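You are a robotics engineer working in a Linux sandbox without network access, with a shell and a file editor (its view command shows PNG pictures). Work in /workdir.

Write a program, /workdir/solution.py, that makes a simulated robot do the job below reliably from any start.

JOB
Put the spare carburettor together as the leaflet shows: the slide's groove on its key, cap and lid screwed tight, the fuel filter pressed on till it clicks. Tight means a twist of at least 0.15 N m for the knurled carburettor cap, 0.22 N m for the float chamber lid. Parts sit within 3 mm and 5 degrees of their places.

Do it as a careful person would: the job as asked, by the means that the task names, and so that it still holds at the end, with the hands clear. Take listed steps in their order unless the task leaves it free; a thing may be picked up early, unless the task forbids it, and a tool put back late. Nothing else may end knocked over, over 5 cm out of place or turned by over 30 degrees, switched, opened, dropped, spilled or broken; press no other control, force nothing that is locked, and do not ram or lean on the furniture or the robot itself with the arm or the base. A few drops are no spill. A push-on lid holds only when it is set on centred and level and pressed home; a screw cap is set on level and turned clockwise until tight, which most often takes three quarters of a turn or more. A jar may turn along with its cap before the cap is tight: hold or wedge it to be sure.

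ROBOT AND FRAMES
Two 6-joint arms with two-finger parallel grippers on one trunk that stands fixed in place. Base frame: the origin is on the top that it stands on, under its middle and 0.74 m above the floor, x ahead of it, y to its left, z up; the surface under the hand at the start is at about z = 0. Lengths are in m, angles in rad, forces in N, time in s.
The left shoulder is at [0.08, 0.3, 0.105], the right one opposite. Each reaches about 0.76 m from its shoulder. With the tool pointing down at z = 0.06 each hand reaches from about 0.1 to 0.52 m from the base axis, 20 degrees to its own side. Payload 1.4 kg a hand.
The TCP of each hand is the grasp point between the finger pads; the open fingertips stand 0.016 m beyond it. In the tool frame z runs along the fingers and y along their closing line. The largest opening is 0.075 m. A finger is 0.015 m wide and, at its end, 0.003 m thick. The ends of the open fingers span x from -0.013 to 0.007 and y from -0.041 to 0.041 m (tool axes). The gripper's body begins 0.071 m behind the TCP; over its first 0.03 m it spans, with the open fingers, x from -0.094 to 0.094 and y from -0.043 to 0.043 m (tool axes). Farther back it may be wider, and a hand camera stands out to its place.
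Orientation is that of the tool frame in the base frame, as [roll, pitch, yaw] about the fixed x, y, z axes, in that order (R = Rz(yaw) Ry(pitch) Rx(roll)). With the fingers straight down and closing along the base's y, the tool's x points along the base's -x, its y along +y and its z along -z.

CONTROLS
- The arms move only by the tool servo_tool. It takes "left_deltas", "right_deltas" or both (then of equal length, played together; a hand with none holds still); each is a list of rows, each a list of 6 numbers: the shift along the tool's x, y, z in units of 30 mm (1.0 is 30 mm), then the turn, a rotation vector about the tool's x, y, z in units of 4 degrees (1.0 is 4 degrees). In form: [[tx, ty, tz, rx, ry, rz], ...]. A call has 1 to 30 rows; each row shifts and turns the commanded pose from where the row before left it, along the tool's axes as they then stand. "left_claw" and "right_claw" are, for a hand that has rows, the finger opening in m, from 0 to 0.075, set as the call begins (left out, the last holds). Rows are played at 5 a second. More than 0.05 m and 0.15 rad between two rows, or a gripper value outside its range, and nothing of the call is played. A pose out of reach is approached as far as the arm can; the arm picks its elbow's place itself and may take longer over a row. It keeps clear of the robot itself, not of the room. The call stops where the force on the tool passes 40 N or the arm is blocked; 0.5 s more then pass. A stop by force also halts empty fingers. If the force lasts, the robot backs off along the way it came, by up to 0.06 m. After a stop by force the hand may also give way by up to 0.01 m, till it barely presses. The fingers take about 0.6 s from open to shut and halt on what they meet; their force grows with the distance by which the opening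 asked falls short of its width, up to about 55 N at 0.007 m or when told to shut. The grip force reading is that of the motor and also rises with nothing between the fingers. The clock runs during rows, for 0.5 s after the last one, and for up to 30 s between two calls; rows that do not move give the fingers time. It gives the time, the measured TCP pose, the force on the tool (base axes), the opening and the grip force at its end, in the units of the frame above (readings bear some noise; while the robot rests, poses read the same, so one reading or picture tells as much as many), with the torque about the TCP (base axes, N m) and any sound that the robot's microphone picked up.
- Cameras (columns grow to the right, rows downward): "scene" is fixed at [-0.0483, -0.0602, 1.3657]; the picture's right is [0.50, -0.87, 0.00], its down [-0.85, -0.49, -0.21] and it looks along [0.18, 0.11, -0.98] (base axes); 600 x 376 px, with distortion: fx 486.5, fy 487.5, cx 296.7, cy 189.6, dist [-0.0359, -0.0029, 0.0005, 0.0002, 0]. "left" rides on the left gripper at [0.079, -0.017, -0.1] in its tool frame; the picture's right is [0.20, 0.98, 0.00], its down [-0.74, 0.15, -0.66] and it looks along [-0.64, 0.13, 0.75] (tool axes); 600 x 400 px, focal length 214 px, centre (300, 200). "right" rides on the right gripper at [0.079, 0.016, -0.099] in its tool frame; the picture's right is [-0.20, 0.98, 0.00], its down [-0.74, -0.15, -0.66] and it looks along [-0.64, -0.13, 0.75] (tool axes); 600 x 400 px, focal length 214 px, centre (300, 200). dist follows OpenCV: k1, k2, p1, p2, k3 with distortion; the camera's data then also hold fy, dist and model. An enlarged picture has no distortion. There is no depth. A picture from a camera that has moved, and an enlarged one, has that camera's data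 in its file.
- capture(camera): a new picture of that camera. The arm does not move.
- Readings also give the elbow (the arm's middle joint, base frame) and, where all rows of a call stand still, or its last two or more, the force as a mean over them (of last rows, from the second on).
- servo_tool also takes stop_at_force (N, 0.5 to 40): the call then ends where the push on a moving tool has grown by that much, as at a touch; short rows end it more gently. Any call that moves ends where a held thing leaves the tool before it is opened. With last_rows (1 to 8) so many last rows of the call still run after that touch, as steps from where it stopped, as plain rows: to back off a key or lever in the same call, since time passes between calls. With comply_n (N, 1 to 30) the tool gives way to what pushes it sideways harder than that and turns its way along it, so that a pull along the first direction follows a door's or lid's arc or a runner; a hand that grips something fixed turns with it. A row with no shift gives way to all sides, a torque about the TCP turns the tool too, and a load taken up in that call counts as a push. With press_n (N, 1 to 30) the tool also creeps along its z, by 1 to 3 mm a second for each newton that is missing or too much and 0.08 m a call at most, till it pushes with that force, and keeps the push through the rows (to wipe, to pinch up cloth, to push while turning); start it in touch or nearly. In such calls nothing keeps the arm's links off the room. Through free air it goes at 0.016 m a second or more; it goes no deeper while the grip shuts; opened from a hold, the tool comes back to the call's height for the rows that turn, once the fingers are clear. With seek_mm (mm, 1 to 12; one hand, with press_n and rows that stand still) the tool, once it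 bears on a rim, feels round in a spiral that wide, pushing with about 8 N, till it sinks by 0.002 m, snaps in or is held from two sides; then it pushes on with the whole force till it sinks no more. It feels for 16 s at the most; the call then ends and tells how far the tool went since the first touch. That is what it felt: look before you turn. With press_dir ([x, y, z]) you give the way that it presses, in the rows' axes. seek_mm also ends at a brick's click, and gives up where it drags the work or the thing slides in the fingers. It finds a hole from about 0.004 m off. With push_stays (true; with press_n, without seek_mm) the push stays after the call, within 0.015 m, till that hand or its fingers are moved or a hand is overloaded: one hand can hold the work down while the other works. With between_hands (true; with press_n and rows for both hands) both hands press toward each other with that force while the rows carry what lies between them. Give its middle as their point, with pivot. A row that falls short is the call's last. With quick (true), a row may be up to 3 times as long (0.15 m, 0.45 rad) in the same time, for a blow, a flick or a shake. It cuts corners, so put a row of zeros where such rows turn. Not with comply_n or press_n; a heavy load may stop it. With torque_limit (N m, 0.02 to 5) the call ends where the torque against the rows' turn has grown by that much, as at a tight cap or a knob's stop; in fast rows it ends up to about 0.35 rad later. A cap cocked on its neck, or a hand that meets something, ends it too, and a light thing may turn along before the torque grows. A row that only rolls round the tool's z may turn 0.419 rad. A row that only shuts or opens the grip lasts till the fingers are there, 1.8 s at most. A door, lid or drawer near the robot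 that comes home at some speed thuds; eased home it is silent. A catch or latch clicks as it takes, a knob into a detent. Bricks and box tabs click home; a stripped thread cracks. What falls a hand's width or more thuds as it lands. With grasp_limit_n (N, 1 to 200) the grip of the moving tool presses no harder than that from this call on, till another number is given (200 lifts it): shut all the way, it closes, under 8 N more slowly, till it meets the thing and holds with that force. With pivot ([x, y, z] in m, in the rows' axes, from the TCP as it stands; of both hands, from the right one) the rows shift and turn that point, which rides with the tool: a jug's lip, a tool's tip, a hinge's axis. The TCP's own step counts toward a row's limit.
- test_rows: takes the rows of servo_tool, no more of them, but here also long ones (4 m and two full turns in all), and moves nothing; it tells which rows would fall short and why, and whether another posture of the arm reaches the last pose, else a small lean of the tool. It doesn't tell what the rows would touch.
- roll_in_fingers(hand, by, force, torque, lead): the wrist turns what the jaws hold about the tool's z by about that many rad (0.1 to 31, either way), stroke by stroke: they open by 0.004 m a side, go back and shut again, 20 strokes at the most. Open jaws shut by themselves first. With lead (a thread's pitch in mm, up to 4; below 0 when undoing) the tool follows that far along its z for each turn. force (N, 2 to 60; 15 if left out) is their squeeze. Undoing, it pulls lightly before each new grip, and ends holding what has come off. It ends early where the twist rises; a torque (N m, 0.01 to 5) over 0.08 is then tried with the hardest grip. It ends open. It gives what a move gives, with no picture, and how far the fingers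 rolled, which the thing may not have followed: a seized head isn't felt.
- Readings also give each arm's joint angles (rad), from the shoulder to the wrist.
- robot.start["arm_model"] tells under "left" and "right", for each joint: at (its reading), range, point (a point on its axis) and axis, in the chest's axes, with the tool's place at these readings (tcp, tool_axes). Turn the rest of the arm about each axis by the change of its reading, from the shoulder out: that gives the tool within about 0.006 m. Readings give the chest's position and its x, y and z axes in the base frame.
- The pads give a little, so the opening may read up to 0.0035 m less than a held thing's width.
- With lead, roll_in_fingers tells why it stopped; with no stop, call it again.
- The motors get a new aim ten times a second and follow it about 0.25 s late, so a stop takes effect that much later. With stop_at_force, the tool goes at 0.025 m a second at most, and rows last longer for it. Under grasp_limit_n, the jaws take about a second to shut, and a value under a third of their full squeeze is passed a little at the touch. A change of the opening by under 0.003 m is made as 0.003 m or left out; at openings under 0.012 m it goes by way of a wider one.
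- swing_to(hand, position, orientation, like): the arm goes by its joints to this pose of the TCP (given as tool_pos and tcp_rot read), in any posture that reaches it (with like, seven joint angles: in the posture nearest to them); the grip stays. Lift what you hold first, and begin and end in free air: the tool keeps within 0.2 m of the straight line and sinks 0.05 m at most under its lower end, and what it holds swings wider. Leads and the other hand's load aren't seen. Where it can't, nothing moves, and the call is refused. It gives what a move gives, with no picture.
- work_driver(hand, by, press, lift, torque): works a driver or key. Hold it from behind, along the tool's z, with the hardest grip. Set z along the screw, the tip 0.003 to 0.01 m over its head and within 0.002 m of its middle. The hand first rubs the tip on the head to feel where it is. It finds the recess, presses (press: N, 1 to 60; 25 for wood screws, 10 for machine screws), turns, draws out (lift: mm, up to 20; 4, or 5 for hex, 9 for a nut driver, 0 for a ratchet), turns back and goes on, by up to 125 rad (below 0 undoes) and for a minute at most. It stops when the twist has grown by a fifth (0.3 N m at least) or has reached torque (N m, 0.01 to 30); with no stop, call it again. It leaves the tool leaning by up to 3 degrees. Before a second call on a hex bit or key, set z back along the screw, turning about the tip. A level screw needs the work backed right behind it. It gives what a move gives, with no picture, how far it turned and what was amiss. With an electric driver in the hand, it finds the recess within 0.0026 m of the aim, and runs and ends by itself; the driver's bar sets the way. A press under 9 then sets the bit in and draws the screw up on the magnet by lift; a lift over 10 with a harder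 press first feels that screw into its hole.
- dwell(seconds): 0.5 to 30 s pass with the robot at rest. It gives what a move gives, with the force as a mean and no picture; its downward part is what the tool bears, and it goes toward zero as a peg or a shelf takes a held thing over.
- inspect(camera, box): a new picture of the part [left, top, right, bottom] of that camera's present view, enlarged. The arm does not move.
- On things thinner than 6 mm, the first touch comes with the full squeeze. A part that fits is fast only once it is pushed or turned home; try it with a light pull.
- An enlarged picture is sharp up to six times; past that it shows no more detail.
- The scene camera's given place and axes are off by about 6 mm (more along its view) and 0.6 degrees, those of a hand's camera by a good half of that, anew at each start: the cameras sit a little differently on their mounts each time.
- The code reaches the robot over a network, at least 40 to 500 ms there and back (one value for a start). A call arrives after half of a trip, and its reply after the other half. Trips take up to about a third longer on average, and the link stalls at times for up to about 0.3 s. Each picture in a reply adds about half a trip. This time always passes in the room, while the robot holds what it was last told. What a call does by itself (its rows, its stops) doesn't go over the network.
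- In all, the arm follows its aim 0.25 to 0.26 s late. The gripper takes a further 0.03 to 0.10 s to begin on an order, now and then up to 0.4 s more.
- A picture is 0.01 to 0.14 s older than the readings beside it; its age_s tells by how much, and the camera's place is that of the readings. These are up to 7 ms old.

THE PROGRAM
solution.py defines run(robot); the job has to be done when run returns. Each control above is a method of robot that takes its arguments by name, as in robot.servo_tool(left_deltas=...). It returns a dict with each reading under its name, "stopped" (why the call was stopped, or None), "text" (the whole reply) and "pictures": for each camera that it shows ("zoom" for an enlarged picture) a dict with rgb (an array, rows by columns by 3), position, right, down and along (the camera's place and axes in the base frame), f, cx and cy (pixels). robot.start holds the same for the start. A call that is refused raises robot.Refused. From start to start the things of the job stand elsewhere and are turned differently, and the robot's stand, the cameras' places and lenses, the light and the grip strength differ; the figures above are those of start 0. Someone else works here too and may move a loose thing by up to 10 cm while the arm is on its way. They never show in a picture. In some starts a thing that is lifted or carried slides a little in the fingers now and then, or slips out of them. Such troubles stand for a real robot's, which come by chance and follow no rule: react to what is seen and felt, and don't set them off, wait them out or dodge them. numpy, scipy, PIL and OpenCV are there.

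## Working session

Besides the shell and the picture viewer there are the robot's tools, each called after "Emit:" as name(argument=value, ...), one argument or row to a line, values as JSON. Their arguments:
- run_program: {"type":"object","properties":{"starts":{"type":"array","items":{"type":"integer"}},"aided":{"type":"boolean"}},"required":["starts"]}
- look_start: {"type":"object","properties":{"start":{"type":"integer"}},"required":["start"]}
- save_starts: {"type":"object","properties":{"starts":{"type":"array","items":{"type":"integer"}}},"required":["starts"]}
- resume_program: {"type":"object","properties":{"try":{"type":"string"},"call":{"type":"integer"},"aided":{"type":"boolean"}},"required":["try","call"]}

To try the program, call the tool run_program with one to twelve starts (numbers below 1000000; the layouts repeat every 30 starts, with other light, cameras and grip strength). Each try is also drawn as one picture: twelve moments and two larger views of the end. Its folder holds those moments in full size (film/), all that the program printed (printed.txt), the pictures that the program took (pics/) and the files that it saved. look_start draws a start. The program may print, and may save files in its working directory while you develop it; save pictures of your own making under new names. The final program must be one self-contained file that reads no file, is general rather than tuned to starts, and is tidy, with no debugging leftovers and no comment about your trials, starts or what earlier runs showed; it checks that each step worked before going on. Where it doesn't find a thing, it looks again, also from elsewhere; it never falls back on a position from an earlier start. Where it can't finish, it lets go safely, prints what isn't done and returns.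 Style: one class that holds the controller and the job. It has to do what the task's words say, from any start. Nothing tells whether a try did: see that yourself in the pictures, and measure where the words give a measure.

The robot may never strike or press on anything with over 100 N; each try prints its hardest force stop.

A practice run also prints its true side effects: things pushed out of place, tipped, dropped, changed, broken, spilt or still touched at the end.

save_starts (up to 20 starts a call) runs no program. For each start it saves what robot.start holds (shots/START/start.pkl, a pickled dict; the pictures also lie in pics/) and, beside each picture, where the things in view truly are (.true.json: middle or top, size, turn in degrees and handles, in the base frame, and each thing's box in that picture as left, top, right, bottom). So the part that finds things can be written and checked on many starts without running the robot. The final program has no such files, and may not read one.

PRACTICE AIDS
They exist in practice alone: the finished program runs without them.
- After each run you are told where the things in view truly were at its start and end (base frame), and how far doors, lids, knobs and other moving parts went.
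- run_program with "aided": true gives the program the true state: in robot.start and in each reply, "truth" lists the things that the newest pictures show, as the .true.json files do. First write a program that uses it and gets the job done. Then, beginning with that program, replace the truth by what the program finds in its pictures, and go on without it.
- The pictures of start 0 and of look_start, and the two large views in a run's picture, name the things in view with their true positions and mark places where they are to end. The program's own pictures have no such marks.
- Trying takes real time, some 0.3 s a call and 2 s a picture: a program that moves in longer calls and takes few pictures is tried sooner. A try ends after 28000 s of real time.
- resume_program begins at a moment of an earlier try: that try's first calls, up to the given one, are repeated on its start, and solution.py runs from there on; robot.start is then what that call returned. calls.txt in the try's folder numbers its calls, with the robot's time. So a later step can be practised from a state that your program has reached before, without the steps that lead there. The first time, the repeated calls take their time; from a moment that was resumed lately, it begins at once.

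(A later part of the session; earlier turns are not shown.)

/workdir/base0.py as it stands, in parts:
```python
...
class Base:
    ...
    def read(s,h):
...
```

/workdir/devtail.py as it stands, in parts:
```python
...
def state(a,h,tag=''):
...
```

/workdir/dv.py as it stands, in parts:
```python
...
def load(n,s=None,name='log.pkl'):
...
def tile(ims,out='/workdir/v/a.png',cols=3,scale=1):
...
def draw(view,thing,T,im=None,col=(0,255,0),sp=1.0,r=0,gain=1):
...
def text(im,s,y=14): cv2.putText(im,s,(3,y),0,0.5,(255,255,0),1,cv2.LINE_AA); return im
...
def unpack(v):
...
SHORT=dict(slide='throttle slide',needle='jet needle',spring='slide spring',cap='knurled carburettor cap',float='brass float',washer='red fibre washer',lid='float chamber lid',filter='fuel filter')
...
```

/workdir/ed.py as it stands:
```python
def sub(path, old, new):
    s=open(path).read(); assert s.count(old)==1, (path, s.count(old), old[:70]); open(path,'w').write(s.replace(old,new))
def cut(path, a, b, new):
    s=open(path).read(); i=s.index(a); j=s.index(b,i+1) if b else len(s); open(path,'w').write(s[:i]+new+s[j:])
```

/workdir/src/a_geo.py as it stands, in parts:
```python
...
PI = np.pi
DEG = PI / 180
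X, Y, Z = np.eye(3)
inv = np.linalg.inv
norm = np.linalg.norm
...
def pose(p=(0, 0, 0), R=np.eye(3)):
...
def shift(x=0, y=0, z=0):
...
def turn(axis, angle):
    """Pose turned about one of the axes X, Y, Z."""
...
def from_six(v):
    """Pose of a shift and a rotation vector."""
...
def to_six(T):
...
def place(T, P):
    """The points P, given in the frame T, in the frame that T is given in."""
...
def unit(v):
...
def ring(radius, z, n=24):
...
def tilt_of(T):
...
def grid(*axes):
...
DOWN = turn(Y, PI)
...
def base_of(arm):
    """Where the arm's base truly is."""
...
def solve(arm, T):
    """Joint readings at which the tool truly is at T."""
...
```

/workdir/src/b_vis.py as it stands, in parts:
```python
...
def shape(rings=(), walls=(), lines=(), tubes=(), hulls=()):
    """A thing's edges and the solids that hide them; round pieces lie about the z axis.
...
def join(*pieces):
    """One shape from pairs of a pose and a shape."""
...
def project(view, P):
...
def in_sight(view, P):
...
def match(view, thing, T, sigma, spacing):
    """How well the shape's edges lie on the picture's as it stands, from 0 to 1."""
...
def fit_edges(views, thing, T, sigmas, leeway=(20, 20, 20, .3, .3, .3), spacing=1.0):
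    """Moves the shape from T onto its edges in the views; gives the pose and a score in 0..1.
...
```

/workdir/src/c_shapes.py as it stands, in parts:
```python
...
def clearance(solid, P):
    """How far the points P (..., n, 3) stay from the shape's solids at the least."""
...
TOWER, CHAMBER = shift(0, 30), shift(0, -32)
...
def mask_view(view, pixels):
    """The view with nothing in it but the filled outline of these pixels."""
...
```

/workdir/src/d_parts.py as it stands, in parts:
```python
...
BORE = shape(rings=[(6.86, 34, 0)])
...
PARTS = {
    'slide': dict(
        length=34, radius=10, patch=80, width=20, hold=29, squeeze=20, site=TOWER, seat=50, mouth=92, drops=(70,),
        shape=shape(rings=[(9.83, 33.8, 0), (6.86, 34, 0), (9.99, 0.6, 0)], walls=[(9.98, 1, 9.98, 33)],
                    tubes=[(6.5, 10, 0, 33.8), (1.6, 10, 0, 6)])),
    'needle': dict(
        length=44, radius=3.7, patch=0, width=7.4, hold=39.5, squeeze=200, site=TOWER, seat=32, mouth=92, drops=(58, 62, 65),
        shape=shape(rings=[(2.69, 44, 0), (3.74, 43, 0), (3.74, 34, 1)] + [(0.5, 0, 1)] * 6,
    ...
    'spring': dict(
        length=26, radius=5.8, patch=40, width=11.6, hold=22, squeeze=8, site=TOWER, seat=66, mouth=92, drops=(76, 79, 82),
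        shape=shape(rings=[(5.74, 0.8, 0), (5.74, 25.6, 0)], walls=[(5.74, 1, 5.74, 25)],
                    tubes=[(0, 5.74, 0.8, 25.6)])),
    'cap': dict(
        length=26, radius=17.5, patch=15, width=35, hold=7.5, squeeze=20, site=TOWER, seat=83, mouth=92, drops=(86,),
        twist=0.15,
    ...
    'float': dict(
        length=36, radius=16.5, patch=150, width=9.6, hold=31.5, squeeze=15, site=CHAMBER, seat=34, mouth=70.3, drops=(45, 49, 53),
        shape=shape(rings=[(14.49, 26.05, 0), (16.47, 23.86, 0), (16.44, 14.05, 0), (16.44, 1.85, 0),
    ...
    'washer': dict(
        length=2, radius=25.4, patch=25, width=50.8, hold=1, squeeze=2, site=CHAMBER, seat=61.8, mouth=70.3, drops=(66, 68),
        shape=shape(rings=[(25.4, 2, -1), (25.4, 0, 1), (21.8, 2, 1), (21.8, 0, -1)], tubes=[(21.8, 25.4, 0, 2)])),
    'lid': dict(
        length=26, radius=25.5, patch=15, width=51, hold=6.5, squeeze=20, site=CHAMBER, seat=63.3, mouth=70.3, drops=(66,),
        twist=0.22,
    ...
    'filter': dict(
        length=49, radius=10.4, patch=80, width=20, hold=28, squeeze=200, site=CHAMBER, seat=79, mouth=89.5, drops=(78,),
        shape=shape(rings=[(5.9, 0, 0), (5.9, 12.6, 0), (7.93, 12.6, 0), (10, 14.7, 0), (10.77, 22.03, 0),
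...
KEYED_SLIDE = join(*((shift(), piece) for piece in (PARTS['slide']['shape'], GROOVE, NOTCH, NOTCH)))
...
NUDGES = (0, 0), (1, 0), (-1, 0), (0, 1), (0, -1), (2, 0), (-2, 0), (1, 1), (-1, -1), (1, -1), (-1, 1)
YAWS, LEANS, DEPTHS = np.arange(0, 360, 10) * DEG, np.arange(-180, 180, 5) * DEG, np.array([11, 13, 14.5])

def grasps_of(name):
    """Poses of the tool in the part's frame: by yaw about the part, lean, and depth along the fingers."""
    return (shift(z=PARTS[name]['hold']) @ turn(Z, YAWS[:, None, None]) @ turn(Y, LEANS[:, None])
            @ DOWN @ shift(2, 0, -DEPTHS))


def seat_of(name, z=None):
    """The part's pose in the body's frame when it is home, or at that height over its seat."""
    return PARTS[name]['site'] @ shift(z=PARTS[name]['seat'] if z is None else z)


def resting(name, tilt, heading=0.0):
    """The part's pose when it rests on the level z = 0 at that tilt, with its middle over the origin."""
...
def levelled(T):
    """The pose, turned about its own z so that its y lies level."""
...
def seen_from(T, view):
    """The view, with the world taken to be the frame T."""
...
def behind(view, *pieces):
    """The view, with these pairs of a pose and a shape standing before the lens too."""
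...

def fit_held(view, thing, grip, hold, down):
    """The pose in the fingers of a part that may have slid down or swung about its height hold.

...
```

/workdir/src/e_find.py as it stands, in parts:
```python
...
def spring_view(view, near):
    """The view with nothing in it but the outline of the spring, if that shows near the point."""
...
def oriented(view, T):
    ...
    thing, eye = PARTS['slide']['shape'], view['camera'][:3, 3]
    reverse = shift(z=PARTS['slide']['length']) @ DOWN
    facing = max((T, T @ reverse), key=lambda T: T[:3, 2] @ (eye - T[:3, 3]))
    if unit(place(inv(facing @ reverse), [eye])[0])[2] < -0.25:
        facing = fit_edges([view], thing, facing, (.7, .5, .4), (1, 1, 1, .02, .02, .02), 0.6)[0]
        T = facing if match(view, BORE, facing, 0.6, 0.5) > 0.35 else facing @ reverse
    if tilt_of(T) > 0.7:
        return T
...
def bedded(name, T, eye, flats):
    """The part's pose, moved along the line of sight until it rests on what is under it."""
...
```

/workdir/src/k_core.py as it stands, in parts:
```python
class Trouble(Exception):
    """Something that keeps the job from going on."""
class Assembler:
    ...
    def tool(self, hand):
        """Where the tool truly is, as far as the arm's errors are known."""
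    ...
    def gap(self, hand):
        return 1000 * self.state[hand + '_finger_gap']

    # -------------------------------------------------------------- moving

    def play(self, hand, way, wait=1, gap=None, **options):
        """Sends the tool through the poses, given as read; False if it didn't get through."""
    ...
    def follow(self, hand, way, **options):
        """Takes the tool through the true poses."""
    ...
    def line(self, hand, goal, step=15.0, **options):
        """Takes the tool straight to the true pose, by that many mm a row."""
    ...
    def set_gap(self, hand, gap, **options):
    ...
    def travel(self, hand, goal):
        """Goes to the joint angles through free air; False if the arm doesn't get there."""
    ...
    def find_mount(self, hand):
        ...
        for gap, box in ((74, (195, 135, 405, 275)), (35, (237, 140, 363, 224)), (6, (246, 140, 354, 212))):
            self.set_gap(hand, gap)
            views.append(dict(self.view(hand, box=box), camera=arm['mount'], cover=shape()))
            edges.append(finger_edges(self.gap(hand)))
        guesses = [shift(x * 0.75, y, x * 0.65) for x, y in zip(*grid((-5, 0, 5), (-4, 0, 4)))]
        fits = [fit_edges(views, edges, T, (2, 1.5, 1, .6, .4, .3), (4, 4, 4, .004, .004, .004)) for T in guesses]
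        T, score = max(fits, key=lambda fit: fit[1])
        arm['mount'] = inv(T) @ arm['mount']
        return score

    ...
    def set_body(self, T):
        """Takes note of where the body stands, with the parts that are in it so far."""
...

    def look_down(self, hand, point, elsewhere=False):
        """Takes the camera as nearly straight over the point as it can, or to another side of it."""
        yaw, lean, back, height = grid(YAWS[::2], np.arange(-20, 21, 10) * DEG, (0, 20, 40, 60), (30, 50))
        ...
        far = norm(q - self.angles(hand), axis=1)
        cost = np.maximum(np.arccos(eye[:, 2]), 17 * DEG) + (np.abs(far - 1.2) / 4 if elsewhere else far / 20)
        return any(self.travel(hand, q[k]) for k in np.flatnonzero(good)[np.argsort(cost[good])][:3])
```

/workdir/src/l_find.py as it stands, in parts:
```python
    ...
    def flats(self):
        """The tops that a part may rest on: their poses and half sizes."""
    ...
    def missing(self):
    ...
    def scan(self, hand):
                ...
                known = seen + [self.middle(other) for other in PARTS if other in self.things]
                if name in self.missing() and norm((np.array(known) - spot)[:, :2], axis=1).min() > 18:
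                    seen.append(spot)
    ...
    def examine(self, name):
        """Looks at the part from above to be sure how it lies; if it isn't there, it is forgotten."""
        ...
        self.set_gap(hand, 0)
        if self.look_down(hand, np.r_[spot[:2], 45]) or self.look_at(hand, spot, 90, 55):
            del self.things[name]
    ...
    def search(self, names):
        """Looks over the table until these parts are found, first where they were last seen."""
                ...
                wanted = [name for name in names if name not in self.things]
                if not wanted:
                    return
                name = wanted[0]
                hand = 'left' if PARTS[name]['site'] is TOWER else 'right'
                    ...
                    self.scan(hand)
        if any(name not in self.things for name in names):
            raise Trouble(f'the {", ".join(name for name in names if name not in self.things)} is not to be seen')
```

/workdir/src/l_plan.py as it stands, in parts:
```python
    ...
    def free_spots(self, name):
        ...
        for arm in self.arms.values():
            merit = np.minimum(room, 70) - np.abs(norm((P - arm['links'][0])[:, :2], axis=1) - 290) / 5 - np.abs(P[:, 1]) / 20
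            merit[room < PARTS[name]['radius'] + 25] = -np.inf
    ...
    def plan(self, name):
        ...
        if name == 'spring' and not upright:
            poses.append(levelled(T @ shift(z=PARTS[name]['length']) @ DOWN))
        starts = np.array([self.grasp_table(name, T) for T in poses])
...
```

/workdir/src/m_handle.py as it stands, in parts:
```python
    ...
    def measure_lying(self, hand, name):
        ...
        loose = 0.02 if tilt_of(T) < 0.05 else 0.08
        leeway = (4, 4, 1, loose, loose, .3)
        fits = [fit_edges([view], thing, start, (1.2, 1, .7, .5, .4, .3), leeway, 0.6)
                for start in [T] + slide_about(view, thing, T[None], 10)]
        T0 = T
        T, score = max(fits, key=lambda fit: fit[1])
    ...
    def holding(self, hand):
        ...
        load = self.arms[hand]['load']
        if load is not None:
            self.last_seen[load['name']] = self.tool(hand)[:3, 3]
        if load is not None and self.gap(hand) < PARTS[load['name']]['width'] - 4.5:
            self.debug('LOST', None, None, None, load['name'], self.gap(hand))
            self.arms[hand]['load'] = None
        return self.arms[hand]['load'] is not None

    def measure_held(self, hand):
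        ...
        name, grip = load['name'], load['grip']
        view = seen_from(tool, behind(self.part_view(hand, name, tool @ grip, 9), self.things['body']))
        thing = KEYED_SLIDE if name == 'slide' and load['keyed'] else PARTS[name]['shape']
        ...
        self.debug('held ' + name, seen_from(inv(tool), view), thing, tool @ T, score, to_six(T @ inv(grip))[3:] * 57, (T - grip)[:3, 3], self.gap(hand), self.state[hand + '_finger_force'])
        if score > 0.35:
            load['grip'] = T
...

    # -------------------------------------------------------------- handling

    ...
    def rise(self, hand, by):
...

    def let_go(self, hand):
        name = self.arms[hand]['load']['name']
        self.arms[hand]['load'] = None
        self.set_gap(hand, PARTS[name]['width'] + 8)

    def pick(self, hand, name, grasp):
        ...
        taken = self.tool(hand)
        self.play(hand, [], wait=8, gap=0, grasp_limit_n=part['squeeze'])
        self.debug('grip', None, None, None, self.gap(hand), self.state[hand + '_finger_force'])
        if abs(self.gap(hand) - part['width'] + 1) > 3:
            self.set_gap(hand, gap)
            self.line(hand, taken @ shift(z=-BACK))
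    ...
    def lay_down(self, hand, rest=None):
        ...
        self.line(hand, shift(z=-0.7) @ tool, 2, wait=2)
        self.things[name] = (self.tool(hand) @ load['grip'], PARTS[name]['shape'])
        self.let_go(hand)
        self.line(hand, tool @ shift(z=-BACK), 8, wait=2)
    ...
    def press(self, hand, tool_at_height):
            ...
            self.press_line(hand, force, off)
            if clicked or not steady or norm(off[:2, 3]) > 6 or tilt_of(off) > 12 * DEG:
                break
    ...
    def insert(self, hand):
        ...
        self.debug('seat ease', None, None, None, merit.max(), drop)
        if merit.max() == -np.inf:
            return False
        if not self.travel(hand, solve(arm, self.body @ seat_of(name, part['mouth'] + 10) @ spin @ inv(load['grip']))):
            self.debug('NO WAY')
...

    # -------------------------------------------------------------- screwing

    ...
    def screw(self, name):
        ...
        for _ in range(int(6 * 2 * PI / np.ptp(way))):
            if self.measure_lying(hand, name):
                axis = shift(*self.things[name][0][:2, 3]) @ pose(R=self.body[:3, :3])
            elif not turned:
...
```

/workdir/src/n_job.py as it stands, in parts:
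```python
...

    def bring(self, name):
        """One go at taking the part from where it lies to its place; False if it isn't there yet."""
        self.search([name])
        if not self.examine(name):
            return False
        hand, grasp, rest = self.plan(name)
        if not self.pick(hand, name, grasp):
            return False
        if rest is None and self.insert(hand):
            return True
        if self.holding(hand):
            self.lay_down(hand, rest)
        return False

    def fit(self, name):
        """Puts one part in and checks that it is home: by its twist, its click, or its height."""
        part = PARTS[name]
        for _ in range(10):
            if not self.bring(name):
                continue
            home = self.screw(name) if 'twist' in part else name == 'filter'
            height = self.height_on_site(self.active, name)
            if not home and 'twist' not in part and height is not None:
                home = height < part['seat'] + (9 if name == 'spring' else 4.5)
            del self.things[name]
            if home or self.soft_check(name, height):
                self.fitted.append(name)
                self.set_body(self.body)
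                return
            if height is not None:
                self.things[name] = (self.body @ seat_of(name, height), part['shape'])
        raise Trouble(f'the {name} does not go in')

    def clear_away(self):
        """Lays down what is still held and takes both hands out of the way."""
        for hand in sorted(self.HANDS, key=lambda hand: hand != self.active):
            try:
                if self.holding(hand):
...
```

```bash
cd /workdir && rm -rf old/src_ctx6 && cp -r src old/src_ctx6 && cat > /tmp/e1.py <<'EOF'
from ed import *
D='src/d_parts.py'; M='src/m_handle.py'; F='src/l_find.py'; P='src/l_plan.py'; J='src/n_job.py'; E='src/e_find.py'; K='src/k_core.py'
sub(D,"hold=29, squeeze=20,","holds=(29, 5), squeeze=200,")
sub(D,"hold=39.5,","holds=(39.5,),")
sub(D,"hold=22, squeeze=8, site=TOWER, seat=66, mouth=92, drops=(76, 79, 82)","holds=(22, 4), squeeze=200, site=TOWER, seat=66, mouth=92, drops=(76, 78)")
sub(D,"tubes=[(0, 5.74, 0.8, 25.6)]","tubes=[(0, 5.74, 0, 26)]")
sub(D,"hold=7.5, squeeze=20","holds=(7.5,), squeeze=200")
sub(D,"hold=31.5,","holds=(31.5,),")
sub(D,"hold=1, squeeze=2,","holds=(1,), squeeze=0,")
sub(D,"hold=6.5, squeeze=20","holds=(6.5,), squeeze=200")
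sub(D,"hold=28,","holds=(28,),")
cut(D,"def grasps_of","def seat_of",'''def grasps_of(name):
    """Poses of the tool in the part's frame: by yaw about the part, lean, and place of the grip."""
    holds, depths = grid(PARTS[name]['holds'], DEPTHS)
    return shift(z=holds) @ turn(Z, YAWS[:, None, None]) @ turn(Y, LEANS[:, None]) @ DOWN @ shift(2, 0, -depths)


def reversed_of(name, T):
    """The part's pose with its ends swapped."""
    return T @ shift(z=PARTS[name]['length']) @ DOWN


''')
cut(D,"def fit_held",None,'''def fit_held(view, thing, tool, grip, sideways):
    """The pose in the fingers of a part that may have slid down or swung; and the score of the fit.

    sideways: how far off its level place between the fingers may be.
    """
    across = unit(tool[:3, 1] * (1, 1, 0))
    pads = pose(place(tool, [PADS])[0], np.c_[np.cross(across, Z), across, Z])
    view, held = seen_from(pads, view), inv(pads) @ tool @ grip
    thing = join((held, thing))

    def fit(slid, swung):
        T, score = fit_edges([view], thing, shift(z=-slid) @ turn(Y, swung * DEG), (1.2, 1, .7, .5, .4, .3, .25),
                             (sideways, .5, .7, .02, .04, .05), 0.6)
        return inv(tool) @ pads @ T @ held, score - 0.004 * abs(slid) - 0.002 * abs(swung)

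    fits = [fit(*moved) for moved in zip(*grid((-3, 0, 3), (-8, -4, 0, 4, 8)))]
    if max(score for _, score in fits) < 0.55:
        fits += [fit(*moved) for moved in zip(*grid((-9, -6, -3, 0, 3, 6), np.arange(-36, 37, 6)))]
    return max(fits, key=lambda item: item[1])


def fit_on_site(view, name, body):
    """The part's pose in or on its place, level or cocked; and the score of the fit."""
    part = PARTS[name]
    fits = [fit_edges([view], part['shape'], body @ seat_of(name, z), (.7, .5, .4, .3), (.25, .25, .5, .02, .02, .01), 0.6)
            for z in np.arange(part['seat'] - 2, part['mouth'] + 1)]
    for down, yaw, tilt in zip(*grid((0, 4), np.arange(8) * PI / 4, np.array([9, 17, 30]) * DEG)):
        start = body @ seat_of(name, part['mouth'] - down) @ turn(Z, yaw) @ turn(Y, tilt)
        T, score = fit_edges([view], part['shape'], start, (1.5, 1, .7, .5, .4, .3), (2, 2, 2, .1, .1, .01), 0.6)
        fits.append((T, score - 0.1))
    return max(fits, key=lambda fit: fit[1])
''')
sub('src/c_shapes.py',"WRIST = ","PADS = np.array([-2, 0, 12.5])\nWRIST = ")
sub(E,"""    reverse = shift(z=PARTS['slide']['length']) @ DOWN
    facing = max((T, T @ reverse), key=lambda T: T[:3, 2] @ (eye - T[:3, 3]))
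    if unit(place(inv(facing @ reverse), [eye])[0])[2] < -0.25:
        facing = fit_edges([view], thing, facing, (.7, .5, .4), (1, 1, 1, .02, .02, .02), 0.6)[0]
        T = facing if match(view, BORE, facing, 0.6, 0.5) > 0.35 else facing @ reverse
""","""    facing = max((T, reversed_of('slide', T)), key=lambda T: T[:3, 2] @ (eye - T[:3, 3]))
    if unit(place(inv(reversed_of('slide', facing)), [eye])[0])[2] < -0.25:
        facing = fit_edges([view], thing, facing, (.7, .5, .4), (1, 1, 1, .02, .02, .02), 0.6)[0]
        T = facing if match(view, BORE, facing, 0.6, 0.5) > 0.35 else reversed_of('slide', facing)
""")
EOF
python3 /tmp/e1.py && ./lg.sh 27 19 slide 40; cat t35.py
```

```text
======= slide
  278 #107 spot 0.73 slide [195.53 415.53  10.13] 89.51
  278 #107 plan slide left [180.  50.] 13.00 -1.01 -0.63 (array([160., 120.,   0.]), array([0., 0., 1.]))
   ! servo_tool None ["left hand out of reach, approached as far as the arm can: row 12 (row 12: the arm would meet the robot's body; short by 0.012 m and 0.035 rad)"]
  325 #114 spot 0.77 slide [194.99 415.25   9.85] 88.65
  325 #114 plan slide left [  0. -55.] 13.00 -1.62 -1.10 (array([160.,  20.,   0.]), array([0., 0., 1.]))
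  356 #117 lying slide 0.64 [-1.71  0.22 -2.12 -0.01  2.43 -0.  ]
  361 #121 lying slide 0.69 [-1.62 -0.13  0.57  0.04  0.31  0.  ]
  368 #125 grip 19.10 20.10
  371 #127 held slide 0.73 [-0.01 -2.46  0.03] [-0.57 -0.03  0.69] 19.10 19.60
  385 #130 held slide 0.63 [-0.02 -2.15  0.3 ] [-0.13 -0.04 -0.66] 19.10 20.40
  396 #137 lying slide 0.55 [ -0.31   0.87  -0.32   1.1   -1.66 -63.62]
  416 #143 spot 0.55 slide [161.61  19.17  17.91] 0.77
TROUBLE no hand can bring the slide from where it lies
import re,sys,glob
import numpy as np
for f in sorted(glob.glob(f'/workdir/runs/{int(sys.argv[1]):03d}_start*/out.txt')):
    prev=''
    for l in open(f):
        m=re.search(r'held (\w+) ([\d.]+) \[(.*?)\] \[(.*?)\]',l)
        if m and not re.search('sunk|blocked|press',prev):
            r=np.array(m.group(3).split(),float); t=np.array(m.group(4).split(),float)
            if abs(r).max()>3 or abs(t).max()>1.6 or float(m.group(2))<0.45: print(f.split('/')[-2],l[:110].rstrip())
        if re.search('LOST|NO WAY|NO ROUTE|spot 0.00 None',l) : print(f.split('/')[-2],l[:110].rstrip())
        m=re.search(r' body ([\d.]+) \[(.*?)\]$',l.strip())
        prev=l
```

```bash
cd /workdir && diff -rq old/src_ctx6 src; grep -n "hold'\]\|holds'\]\|fit_held\|height_on_site\|DEPTHS" src/*.py devtail.py
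```

```text
Files old/src_ctx6/c_shapes.py and src/c_shapes.py differ
Files old/src_ctx6/d_parts.py and src/d_parts.py differ
Files old/src_ctx6/e_find.py and src/e_find.py differ
src/d_parts.py:77:YAWS, LEANS, DEPTHS = np.arange(0, 360, 10) * DEG, np.arange(-180, 180, 5) * DEG, np.array([11, 13, 14.5])
src/d_parts.py:82:    holds, depths = grid(PARTS[name]['holds'], DEPTHS)
src/d_parts.py:124:def fit_held(view, thing, tool, grip, sideways):
src/l_plan.py:50:        return table - DEPTHS / 20
src/l_plan.py:102:        self.debug('plan', None, None, None, name, list(self.HANDS)[hand], np.degrees([YAWS[grasp[0]], LEANS[grasp[1]]]), DEPTHS[grasp[2]], merit.max(), starts[(start, hand, *grasp)], None if rest is None else (rest[:3, 3], rest[:3, 2]))
src/m_handle.py:49:        T, score = fit_held(view, thing, grip, PARTS[name]['hold'], -tool[2, :3])
src/m_handle.py:73:    def height_on_site(self, hand, name):
src/m_handle.py:145:        grip[1, 3] -= place(grip, [part['hold'] * Z])[0, 1]
src/n_job.py:38:            height = self.height_on_site(self.active, name)
```

```bash
cd /workdir && cat > /tmp/e2.py <<'EOF'
from ed import *
import re
D='src/d_parts.py'; M='src/m_handle.py'; F='src/l_find.py'; P='src/l_plan.py'; J='src/n_job.py'; E='src/e_find.py'; K='src/k_core.py'
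s=open(D).read(); s=s.replace(" squeeze=200,","").replace(" squeeze=0,","").replace("holds=(22, 4)","holds=(22,)"); open(D,'w').write(s)
sub(P,"return table - DEPTHS / 20","return table - np.resize(DEPTHS, table.shape[-1]) / 20")
sub(P,"DEPTHS[grasp[2]]","grasp[2]")
sub(P,"levelled(T @ shift(z=PARTS[name]['length']) @ DOWN)","levelled(reversed_of(name, T))")
sub(P,"norm((P - arm['links'][0])[:, :2], axis=1)","norm(P[:, :2] - base_of(arm)[:2, 3], axis=1)")
sub(M,"""        leeway = (4, 4, 1, loose, loose, .3)
""","""        leeway = (4, 4, 1, loose, loose, .3)
        if name == 'spring' and T[2, 3] < 45:
            T, leeway = bedded(name, T, view['camera'][:3, 3], self.flats()), (4, 4, .02, loose, loose, .3)
""")
sub(M,"""        if load is not None:
            self.last_seen[load['name']] = self.tool(hand)[:3, 3]
        if load is not None and self.gap(hand) < PARTS[load['name']]['width'] - 4.5:
            self.debug('LOST', None, None, None, load['name'], self.gap(hand))
            self.arms[hand]['load'] = None
        return self.arms[hand]['load'] is not None
""","""        if load is None:
            return False
        if self.gap(hand) > PARTS[load['name']]['width'] - 4.5 and self.squeeze(hand) > 1:
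            self.last_seen[load['name']] = self.tool(hand)[:3, 3]
            return True
        self.debug('LOST', None, None, None, load['name'], self.gap(hand), self.squeeze(hand))
        self.arms[hand]['load'] = None
        return False
""")
sub(K,"""        return 1000 * self.state[hand + '_finger_gap']
""","""        return 1000 * self.state[hand + '_finger_gap']

    def squeeze(self, hand):
        return self.state[hand + '_finger_force']
""")
cut(M,"        view = seen_from(tool, behind(","        if score > 0.35:","""        view = behind(self.part_view(hand, name, tool @ grip, 9), self.things['body'])
        thing = KEYED_SLIDE if name == 'slide' and load['keyed'] else PARTS[name]['shape']
        T, score = fit_held(view, thing, tool, grip, 0.02 if name == 'spring' else 0.7)
        self.debug('held ' + name, view, thing, tool @ T, score, to_six(T @ inv(grip))[3:] * 57, (T - grip)[:3, 3], self.gap(hand), self.squeeze(hand))
""")
cut(M,"    def height_on_site","    # -------------------------------------------------------------- handling",'''    def pose_on_site(self, hand, name):
        """Looks at the part's place on the body; gives the pose in which it sits there, or None."""
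        part = PARTS[name]
        top = place(self.body @ seat_of(name), [part['length'] * Z])[0]
        for look in range(3):
            if not self.look_down(hand, top, elsewhere=look > 0):
                continue
            body = self.measure_body(hand)
            view = self.part_view(hand, name, body @ seat_of(name, part['seat'] + 5), 10)
            view = behind(view, (body, self.things['body'][1]))
            T, score = fit_on_site(view, name, body)
            self.debug('site ' + name, view, part['shape'], T, score, to_six(inv(body @ seat_of(name)) @ T) * [1, 1, 1, 57, 57, 57])
            if score > 0.4:
                return self.body @ inv(body) @ T
        return None

''')
sub(M,"""    def let_go(self, hand):
        name = self.arms[hand]['load']['name']
        self.arms[hand]['load'] = None
        self.set_gap(hand, PARTS[name]['width'] + 8)
""","""    def grip(self, hand, name):
        \"\"\"Shuts the fingers on the part; False if they don't meet it. The brittle washer is met bit by bit.\"\"\"
        part = PARTS[name]
        if name != 'washer':
            self.play(hand, [], wait=8, gap=0, grasp_limit_n=part.get('squeeze', 200))
            return abs(self.gap(hand) - part['width'] + 1) < 3
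        for gap in part['width'] + np.arange(1.2, -3, -0.6):
            self.set_gap(hand, gap + 4)
            self.set_gap(hand, gap)
            if self.squeeze(hand) > 3:
                return True
        return False

    def let_go(self, hand):
        load, self.arms[hand]['load'] = self.arms[hand]['load'], None
        part = PARTS[load['name']]
        self.things[load['name']] = (self.tool(hand) @ load['grip'], part['shape'])
        self.set_gap(hand, part['width'] + 8)
""")
sub(M,"""        self.play(hand, [], wait=8, gap=0, grasp_limit_n=part['squeeze'])
        self.debug('grip', None, None, None, self.gap(hand), self.state[hand + '_finger_force'])
        if abs(self.gap(hand) - part['width'] + 1) > 3:
""","""        gripped = self.grip(hand, name)
        self.debug('grip', None, None, None, self.gap(hand), self.squeeze(hand))
        if not gripped:
""")
sub(M,"grip[1, 3] -= place(grip, [part['hold'] * Z])[0, 1]","grip[1, 3] -= place(grip, place(inv(grip), [PADS]) * Z)[0, 1]")
sub(M,"""        self.things[name] = (self.tool(hand) @ load['grip'], PARTS[name]['shape'])
        self.let_go(hand)""","""        self.let_go(hand)""")
sub(M,"norm(off[:2, 3]) > 6","norm(off[:2, 3]) > 9")
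sub(M,"""\"\"\"Sets the held part into or onto its place; False if it is still held or lost.\"\"\"""","""\"\"\"Sets the held part into or onto its place, and lets go of it if it goes in.\"\"\"""")
cut(M,"        if merit.max() == -np.inf:\n            return False\n        if not self.travel(hand, solve(arm, self.body @ seat_of","    # -------------------------------------------------------------- screwing",'''        if merit.max() == -np.inf or not self.travel(
                hand, solve(arm, self.body @ seat_of(name, part['mouth'] + 10) @ spin @ inv(load['grip']))):
            self.debug('NO WAY')
            return
        for ahead, aside in NUDGES[:None if name in ('needle', 'spring') else 5]:
            ways = unit(self.tool(hand)[:3, 1] * (1, 1, 0))
            nudge = pose((aside * ways + ahead * np.cross(ways, Z)) * part.get('nudge', 0.8))
            if name == 'slide':
                spin = turn(Z, 4 * DEG * (ahead + 2 * aside))

            def tool_at_height(z):
                return nudge @ body @ seat_of(name, z) @ spin @ inv(load['grip'])

            for over in (4, 2.5):
                body = self.measure_body(hand)
                if not self.measure_held(hand):
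                    return
                self.settle(hand, tool_at_height(part['mouth'] + over), step=5)
            sunk = self.sink(hand, tool_at_height(part['mouth'] + over), tool_at_height(drop + 8 * (name == 'filter')))
            clicked = name == 'filter' and self.press(hand, tool_at_height)
            before = load['grip']
            if not self.measure_held(hand):
                return
            T = self.tool(hand) @ load['grip']
            high, caught = (inv(body @ seat_of(name, drop)) @ T)[2, 3], tilt_of(inv(before) @ load['grip']) > 2.5 * DEG
            self.debug('inserted', None, None, None, high, drop, clicked, caught)
            if caught and name == 'washer':
                self.line(hand, pose(-1.5 * unit(T[:3, 2] * (1, 1, 0))) @ self.tool(hand), 1, wait=2)
            if clicked or name != 'filter' and high < (1.5 if not sunk or caught and 'twist' in part else 3.5):
                self.let_go(hand)
                self.rise(hand, 22)
                return
            self.rise(hand, part['mouth'] + 6 - drop - high)

''')
sub(D,"holds=(39.5,),","holds=(39.5,), nudge=1.6,")
sub(D,"holds=(22,),","holds=(22,), nudge=1.1,")
sub(M,"""            if self.measure_lying(hand, name):
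                axis""","""            if self.measure_lying(hand, name) and tilt_of(self.things[name][0]) < 4 * DEG:
                axis""")
sub(M,"""            self.set_gap(hand, gap)
            self.things[name] = (axis @ shift(z=z), part['shape'])
            self.debug('turned', None, None, None, turned / DEG, z, tight, np.median(idle))
            if tight:
                break
            back = way[way[0] - way < max(self.turned_from(hand, axis, way[0]), 0.01)][::-1]
            self.follow(hand, self.screw_tool(axis, z, back), wait=2)
""","""            back = self.screw_tool(axis, z, way[way[0] - way < max(self.turned_from(hand, axis, way[0]), 0.01)][::-1])
            if tight and turned == stroke:
                self.follow(hand, back, wait=2)
                turned, tight = 0.0, False
            self.set_gap(hand, gap)
            self.things[name] = (axis @ shift(z=z), part['shape'])
            self.debug('turned', None, None, None, turned / DEG, z, tight, np.median(idle))
            if tight or not turned:
                break
            self.follow(hand, back, wait=2)
""")
sub(M,"""\"\"\"Turns the part on its neck down, stroke by stroke, until it is tight; False if it isn't there.\"\"\"""","""\"\"\"Turns the part on its neck down, stroke by stroke, until it is tight.

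        False if it isn't there or sits cocked; one that binds in the first stroke is turned back off.
        \"\"\"""")
cut(J,"    def bring","    def clear_away",'''    def bring(self, name):
        """One go at taking the part from where it lies to its place; False if it can't be there yet."""
        if not self.search([name]):
            raise Trouble(f'the {name} is not to be seen')
        if not self.examine(name):
            return False
        hand, grasp, rest = self.plan(name)
        if not self.pick(hand, name, grasp):
            return False
        if rest is None:
            self.insert(hand)
            if not self.holding(hand):
                return True
        self.lay_down(hand, rest)
        return False

    def is_home(self, name):
        """Checks the part by its twist, its click, or its look; if it isn't home, notes how it sits."""
        part, set_in = PARTS[name], name in self.things
        if set_in and (self.screw(name) if 'twist' in part else name == 'filter'):
            return True
        T = self.pose_on_site(self.active, name)
        if T is None:
            self.things.pop(name, None)
            return set_in and 'leeway' in part and not self.search([name])
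        self.things[name] = (T, part['shape'])
        off = inv(self.body @ seat_of(name)) @ T
        return 'leeway' in part and off[2, 3] < part['leeway'] and tilt_of(off) < 8 * DEG

    def fit(self, name):
        if not any(self.bring(name) and self.is_home(name) for _ in range(14)):
            raise Trouble(f'the {name} does not go in')
        self.things.pop(name, None)
        self.fitted.append(name)
        self.set_body(self.body)

''')
sub(D,"seat=50,","seat=50, leeway=4.5,");sub(D,"seat=32,","seat=32, leeway=4.5,");sub(D,"seat=66,","seat=66, leeway=12,");sub(D,"seat=34,","seat=34, leeway=4.5,");sub(D,"seat=61.8,","seat=61.8, leeway=2.5,")
sub(F,"""                if not wanted:
                    return
""","""                if not wanted:
                    return True
""")
sub(F,"""        if any(name not in self.things for name in names):
            raise Trouble(f'the {", ".join(name for name in names if name not in self.things)} is not to be seen')
""","""        return all(name in self.things for name in names)
""")
sub(F,"""first where they were last seen.\"\"\"""","""first where they were last seen; False if not.\"\"\"""")
sub(F,"""                if name in self.missing() and norm(""","""                clear = clearance(join(self.things['walls']), spot[None]) > 40
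                if clear and name in self.missing() and norm(""")
sub(F,"""        if self.look_down(hand, np.r_[spot[:2], 45]) or""","""        axis = self.things[name][0][:3, 2]
        sides = unit(np.array([Z + axis, Z - axis])) if name == 'slide' and abs(axis[2]) < 0.5 else Z[None]
        if self.look_down(hand, np.r_[spot[:2], 45], sides) or""")
sub(K,"""    def look_down(self, hand, point, elsewhere=False):
        \"\"\"Takes the camera as nearly straight over the point as it can, or to another side of it.\"\"\"""","""    def look_down(self, hand, point, sides=Z[None], elsewhere=False):
        \"\"\"Takes the camera close over the point, as nearly in one of these directions from it as it can.\"\"\"""")
sub(K,"np.maximum(np.arccos(eye[:, 2]), 17 * DEG)","np.maximum(np.arccos((eye @ sides.T).max(1)), 17 * DEG)")
EOF
python3 /tmp/e2.py && ./mk.sh x9.py && cat > t36.py <<'EOF'
from dv import *
for f in sorted(glob.glob('runs/027_start*/log.pkl')):
    s=int(f.split('start')[1].split('/')[0])
    for e in pickle.load(open(f,'rb'))['log']:
        if e['tag'].startswith('site'):
            n=e['tag'][5:]; v=unpack(e['view']); 
            off=from_six(np.array(e['rest'][1])/[1,1,1,57,57,57]); body=e['T']@inv(off)@inv(seat_of(n))
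            t0=time.time(); T,sc=fit_on_site(v,n,body); o=inv(body@seat_of(n))@T
            t=e['truth'].get(SHORT[n])
            print(s,n,'old %.2f z%.1f'%(e['rest'][0],off[2,3]),'new %.2f z%.1f tilt %.0f'%(sc,o[2,3],tilt_of(o)/DEG),'true z%.0f tilt %d'%(t['centre'][2]*1000-PARTS[n]['length']/2-PARTS[n]['seat'],t['tilt']) if t else None,'%.1fs'%(time.time()-t0))
EOF
python3 t36.py
```

```text
0 slide old 0.99 z-0.9 new 0.99 z-0.9 tilt 1 true z0 tilt 0 1.8s
0 needle old 0.78 z0.0 new 0.78 z0.0 tilt 0 true z0 tilt 0 2.0s
0 spring old 0.67 z1.9 new 0.77 z17.7 tilt 17 true z0 tilt 0 1.3s
0 cap old 0.61 z-1.8 new 0.61 z-1.8 tilt 0 true z0 tilt 0 2.3s
0 float old 0.81 z-0.8 new 0.81 z-0.8 tilt 0 true z-2 tilt 0 3.9s
0 washer old 0.51 z4.8 new 0.76 z5.5 tilt 12 true z5 tilt 12 1.8s
1 slide old 0.98 z0.1 new 0.98 z0.1 tilt 1 true z0 tilt 0 1.7s
1 needle old 0.88 z0.0 new 0.88 z0.0 tilt 1 true z0 tilt 0 2.0s
1 spring old 0.71 z4.8 new 0.77 z-0.8 tilt 0 true z0 tilt 0 1.3s
1 cap old 0.25 z7.1 new 0.57 z3.7 tilt 13 true z5 tilt 13 2.4s
1 cap old 0.19 z-2.3 new 0.57 z4.6 tilt 14 true z5 tilt 13 2.3s
1 cap old 0.38 z9.4 new 0.56 z4.7 tilt 13 true z5 tilt 13 2.4s
10 slide old 0.89 z0.9 new 0.89 z0.9 tilt 0 true z0 tilt 0 1.7s
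10 needle old 0.92 z-0.1 new 0.92 z-0.1 tilt 0 true z0 tilt 0 2.1s
10 spring old 0.66 z3.0 new 0.80 z-0.8 tilt 1 true z0 tilt 0 1.3s
10 cap old 0.64 z-1.2 new 0.64 z-1.2 tilt 1 true z0 tilt 0 2.4s
10 float old 0.87 z-1.4 new 0.87 z-1.4 tilt 0 true z-2 tilt 0 3.7s
10 washer old 0.75 z1.4 new 0.75 z1.4 tilt 2 true z0 tilt 0 1.8s
10 lid old 0.63 z1.4 new 0.63 z1.4 tilt 0 true z-0 tilt 0 2.7s
10 filter old 0.67 z0.8 new 0.67 z0.8 tilt 0 true z0 tilt 1 3.1s
14 slide old 0.86 z0.9 new 0.86 z0.9 tilt 0 true z0 tilt 0 1.7s
14 needle old 0.87 z0.0 new 0.87 z0.0 tilt 0 true z0 tilt 0 2.0s
14 spring old 0.70 z6.7 new 0.80 z-1.0 tilt 0 true z0 tilt 0 1.3s
14 cap old 0.68 z-1.2 new 0.68 z-1.2 tilt 0 true z0 tilt 0 2.3s
14 float old 0.81 z-1.1 new 0.81 z-1.1 tilt 0 true z-2 tilt 0 3.7s
14 washer old 0.93 z0.2 new 0.93 z0.2 tilt 0 true z0 tilt 0 1.8s
14 lid old 0.62 z0.8 new 0.74 z-2.8 tilt 0 true z-0 tilt 0 2.6s
14 filter old 0.77 z1.5 new 0.77 z1.5 tilt 1 true z0 tilt 1 3.1s
2 slide old 0.94 z-0.1 new 0.94 z-0.1 tilt 0 true z0 tilt 0 1.8s
2 needle old 0.78 z-0.9 new 0.78 z-0.9 tilt 1 true z0 tilt 0 2.1s
2 spring old 0.31 z17.0 new 0.60 z5.0 tilt 1 true z14 tilt 44 1.3s
2 spring old 0.15 z-2.0 new 0.59 z12.8 tilt 0 true z14 tilt 44 1.2s
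2 spring old 0.28 z17.0 new 0.62 z5.1 tilt 1 true z14 tilt 44 1.3s
3 slide old 0.83 z0.1 new 0.83 z0.1 tilt 0 true z0 tilt 0 1.8s
3 needle old 0.74 z-0.9 new 0.74 z-0.9 tilt 1 true z0 tilt 0 2.1s
3 spring old 0.48 z5.7 new 0.79 z-0.8 tilt 1 true z0 tilt 0 1.4s
3 cap old 0.44 z-0.6 new 0.51 z-1.4 tilt 0 true z0 tilt 0 2.4s
3 float old 0.81 z-1.6 new 0.81 z-1.6 tilt 0 true z-2 tilt 0 3.8s
3 washer old 0.92 z0.4 new 0.92 z0.4 tilt 1 true z0 tilt 0 1.8s
3 lid old 0.63 z1.3 new 0.63 z1.3 tilt 0 true z-0 tilt 0 2.6s
3 filter old 0.63 z0.8 new 0.63 z0.8 tilt 1 true z0 tilt 0 3.1s
5 slide old 0.80 z0.1 new 0.80 z0.1 tilt 0 true z0 tilt 0 1.8s
5 needle old 0.88 z-0.0 new 0.88 z-0.0 tilt 0 true z0 tilt 0 2.0s
5 spring old 0.48 z1.1 new 0.81 z-0.2 tilt 1 true z0 tilt 0 1.3s
5 cap old 0.56 z-1.4 new 0.56 z-1.4 tilt 1 true z0 tilt 0 2.4s
5 float old 0.86 z-1.2 new 0.86 z-1.2 tilt 0 true z-2 tilt 0 3.9s
5 washer old 0.91 z0.2 new 0.91 z0.2 tilt 0 true z0 tilt 0 1.9s
5 lid old 0.60 z0.9 new 0.60 z0.9 tilt 1 true z1 tilt 0 2.8s
5 filter old 0.75 z1.3 new 0.75 z1.3 tilt 0 true z0 tilt 0 3.2s
7 slide old 0.99 z0.1 new 0.99 z0.1 tilt 0 true z0 tilt 0 2.1s
7 needle old 0.84 z-0.1 new 0.84 z-0.1 tilt 0 true z0 tilt 0 2.4s
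7 spring old 0.58 z1.0 new 0.63 z27.4 tilt 17 true z0 tilt 0 1.3s
7 cap old 0.57 z-0.2 new 0.57 z-0.2 tilt 1 true z0 tilt 0 2.4s
7 float old 0.85 z-1.3 new 0.85 z-1.3 tilt 0 true z-2 tilt 0 3.9s
7 washer old 0.75 z3.6 new 0.85 z3.3 tilt 11 true z4 tilt 10 1.9s
7 lid old 0.63 z0.4 new 0.63 z0.4 tilt 1 true z-0 tilt 0 2.7s
7 filter old 0.71 z1.6 new 0.71 z1.6 tilt 0 true z0 tilt 0 3.1s
8 slide old 0.98 z0.1 new 0.98 z0.1 tilt 0 true z0 tilt 0 1.8s
8 needle old 0.91 z-1.0 new 0.91 z-1.0 tilt 0 true z0 tilt 0 2.2s
8 spring old 0.48 z4.7 new 0.81 z-1.1 tilt 1 true z0 tilt 0 1.3s
8 cap old 0.57 z-0.8 new 0.57 z-0.8 tilt 1 true z0 tilt 0 2.5s
8 float old 0.82 z-0.7 new 0.82 z-0.7 tilt 0 true z-2 tilt 0 4.1s
8 washer old 0.64 z4.1 new 0.84 z4.1 tilt 10 true z4 tilt 10 1.9s
8 lid old 0.61 z1.0 new 0.61 z1.0 tilt 1 true z-0 tilt 0 2.8s
8 filter old 0.74 z1.6 new 0.74 z1.6 tilt 1 true z0 tilt 2 3.4s
9 slide old 0.97 z0.8 new 0.97 z0.8 tilt 0 true z0 tilt 0 1.9s
9 needle old 0.94 z0.0 new 0.94 z0.0 tilt 1 true z0 tilt 0 2.1s
9 spring old 0.71 z9.6 new 0.82 z-0.8 tilt 1 true z0 tilt 0 1.4s
```

```bash
cd /workdir && cat > t37.py <<'EOF'
from dv import *
def overlap(view, thing, T):
    P = place(T, np.vstack([ring(5.74, z) for z in np.linspace(0.8, 25.6, 12)]))
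    P = P[in_sight(view, P)]
    a, b = mask_view(view, project(view, P) if len(P) else [(0, 0)])['soft'], view['soft']
    return np.minimum(a, b).sum() / np.maximum(a, b).sum()
ims=[]
for f in sorted(glob.glob('runs/027_start*/log.pkl')):
    s=int(f.split('start')[1].split('/')[0])
    for e in pickle.load(open(f,'rb'))['log']:
        if e['tag']=='site spring':
            n='spring'; v=unpack(e['view']); part=PARTS[n]
            off=from_six(np.array(e['rest'][1])/[1,1,1,57,57,57]); body=e['T']@inv(off)@inv(seat_of(n))
            v=spring_view(v,place(body@seat_of(n),[18*Z])[0])
            T,sc=fit_on_site(v,n,body); o=inv(body@seat_of(n))@T
            t=e['truth'].get(SHORT[n])
            fits=[fit_edges([v], part['shape'], body @ seat_of(n, z), (.7, .5, .4, .3), (.25, .25, .5, .02, .02, .01), 0.6)[0] for z in np.arange(64,93,2)]
            for down, yaw, tilt in zip(*grid((0, 4, 8), np.arange(8) * PI / 4, np.array([9, 17, 30,45]) * DEG)):
                fits.append(fit_edges([v], part['shape'], body @ seat_of(n, 92 - down) @ turn(Z, yaw) @ turn(Y, tilt), (1.5, 1, .7, .5, .4, .3), (2, 2, 2, .1, .1, .01), 0.6)[0])
            ov=np.array([overlap(v,None,T) for T in fits]); k=ov[:15].argmax(); j=15+ov[15:].argmax()
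            f_=lambda k:'%.2f z%.1f t%.0f'%(ov[k],(inv(body@seat_of(n))@fits[k])[2,3],tilt_of(fits[k])/DEG)
            eye=unit(place(inv(body@seat_of(n)),[v['camera'][:3,3]])[0]-26*Z)
            print(s,'view %.0f'%(np.arccos(eye[2])/DEG),'edge %.2f z%.1f tilt %.0f'%(sc,o[2,3],tilt_of(o)/DEG),'| level',f_(k),'| tilted',f_(j),'| true z%.0f tilt %d'%(t['centre'][2]*1000-79,t['tilt']))
            im=draw(v,part['shape'],fits[k],r=.8); im=draw(v,part['shape'],fits[j],im,(255,0,0),r=.8); im[cv2.Canny(np.uint8(v['soft'][...,0]>.5)*255,50,100)>0]=(255,255,0)
            ims.append(text(im,str(s)))
tile(ims,cols=4,scale=.55)
EOF
python3 t37.py
```

```text
0 view 15 edge 0.67 z1.9 tilt 2 | level 0.97 z1.9 t2 | tilted 0.90 z11.7 t14 | true z0 tilt 0
1 view 11 edge 0.71 z4.8 tilt 3 | level 0.96 z4.0 t2 | tilted 0.93 z12.4 t8 | true z0 tilt 0
10 view 12 edge 0.66 z3.0 tilt 2 | level 0.96 z2.2 t1 | tilted 0.90 z13.5 t9 | true z0 tilt 0
14 view 12 edge 0.70 z6.7 tilt 4 | level 0.96 z4.2 t3 | tilted 0.94 z11.6 t9 | true z0 tilt 0
2 view 12 edge 0.51 z20.8 tilt 7 | level 0.59 z26.0 t1 | tilted 0.87 z16.6 t28 | true z14 tilt 44
2 view 9 edge 0.57 z16.0 tilt 43 | level 0.42 z7.9 t2 | tilted 0.97 z16.0 t43 | true z14 tilt 44
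2 view 11 edge 0.51 z21.1 tilt 7 | level 0.59 z22.0 t1 | tilted 0.86 z16.2 t29 | true z14 tilt 44
3 view 17 edge 0.65 z24.4 tilt 19 | level 0.95 z3.9 t3 | tilted 0.93 z14.6 t12 | true z0 tilt 0
5 view 18 edge 0.66 z24.7 tilt 20 | level 0.95 z5.6 t4 | tilted 0.92 z17.0 t13 | true z0 tilt 0
7 view 11 edge 0.59 z21.7 tilt 11 | level 0.95 z1.8 t1 | tilted 0.84 z15.2 t7 | true z0 tilt 0
8 view 17 edge 0.69 z19.7 tilt 19 | level 0.98 z3.8 t4 | tilted 0.94 z17.3 t18 | true z0 tilt 0
9 view 11 edge 0.71 z9.6 tilt 4 | level 0.94 z2.3 t1 | tilted 0.93 z13.3 t8 | true z0 tilt 0
```

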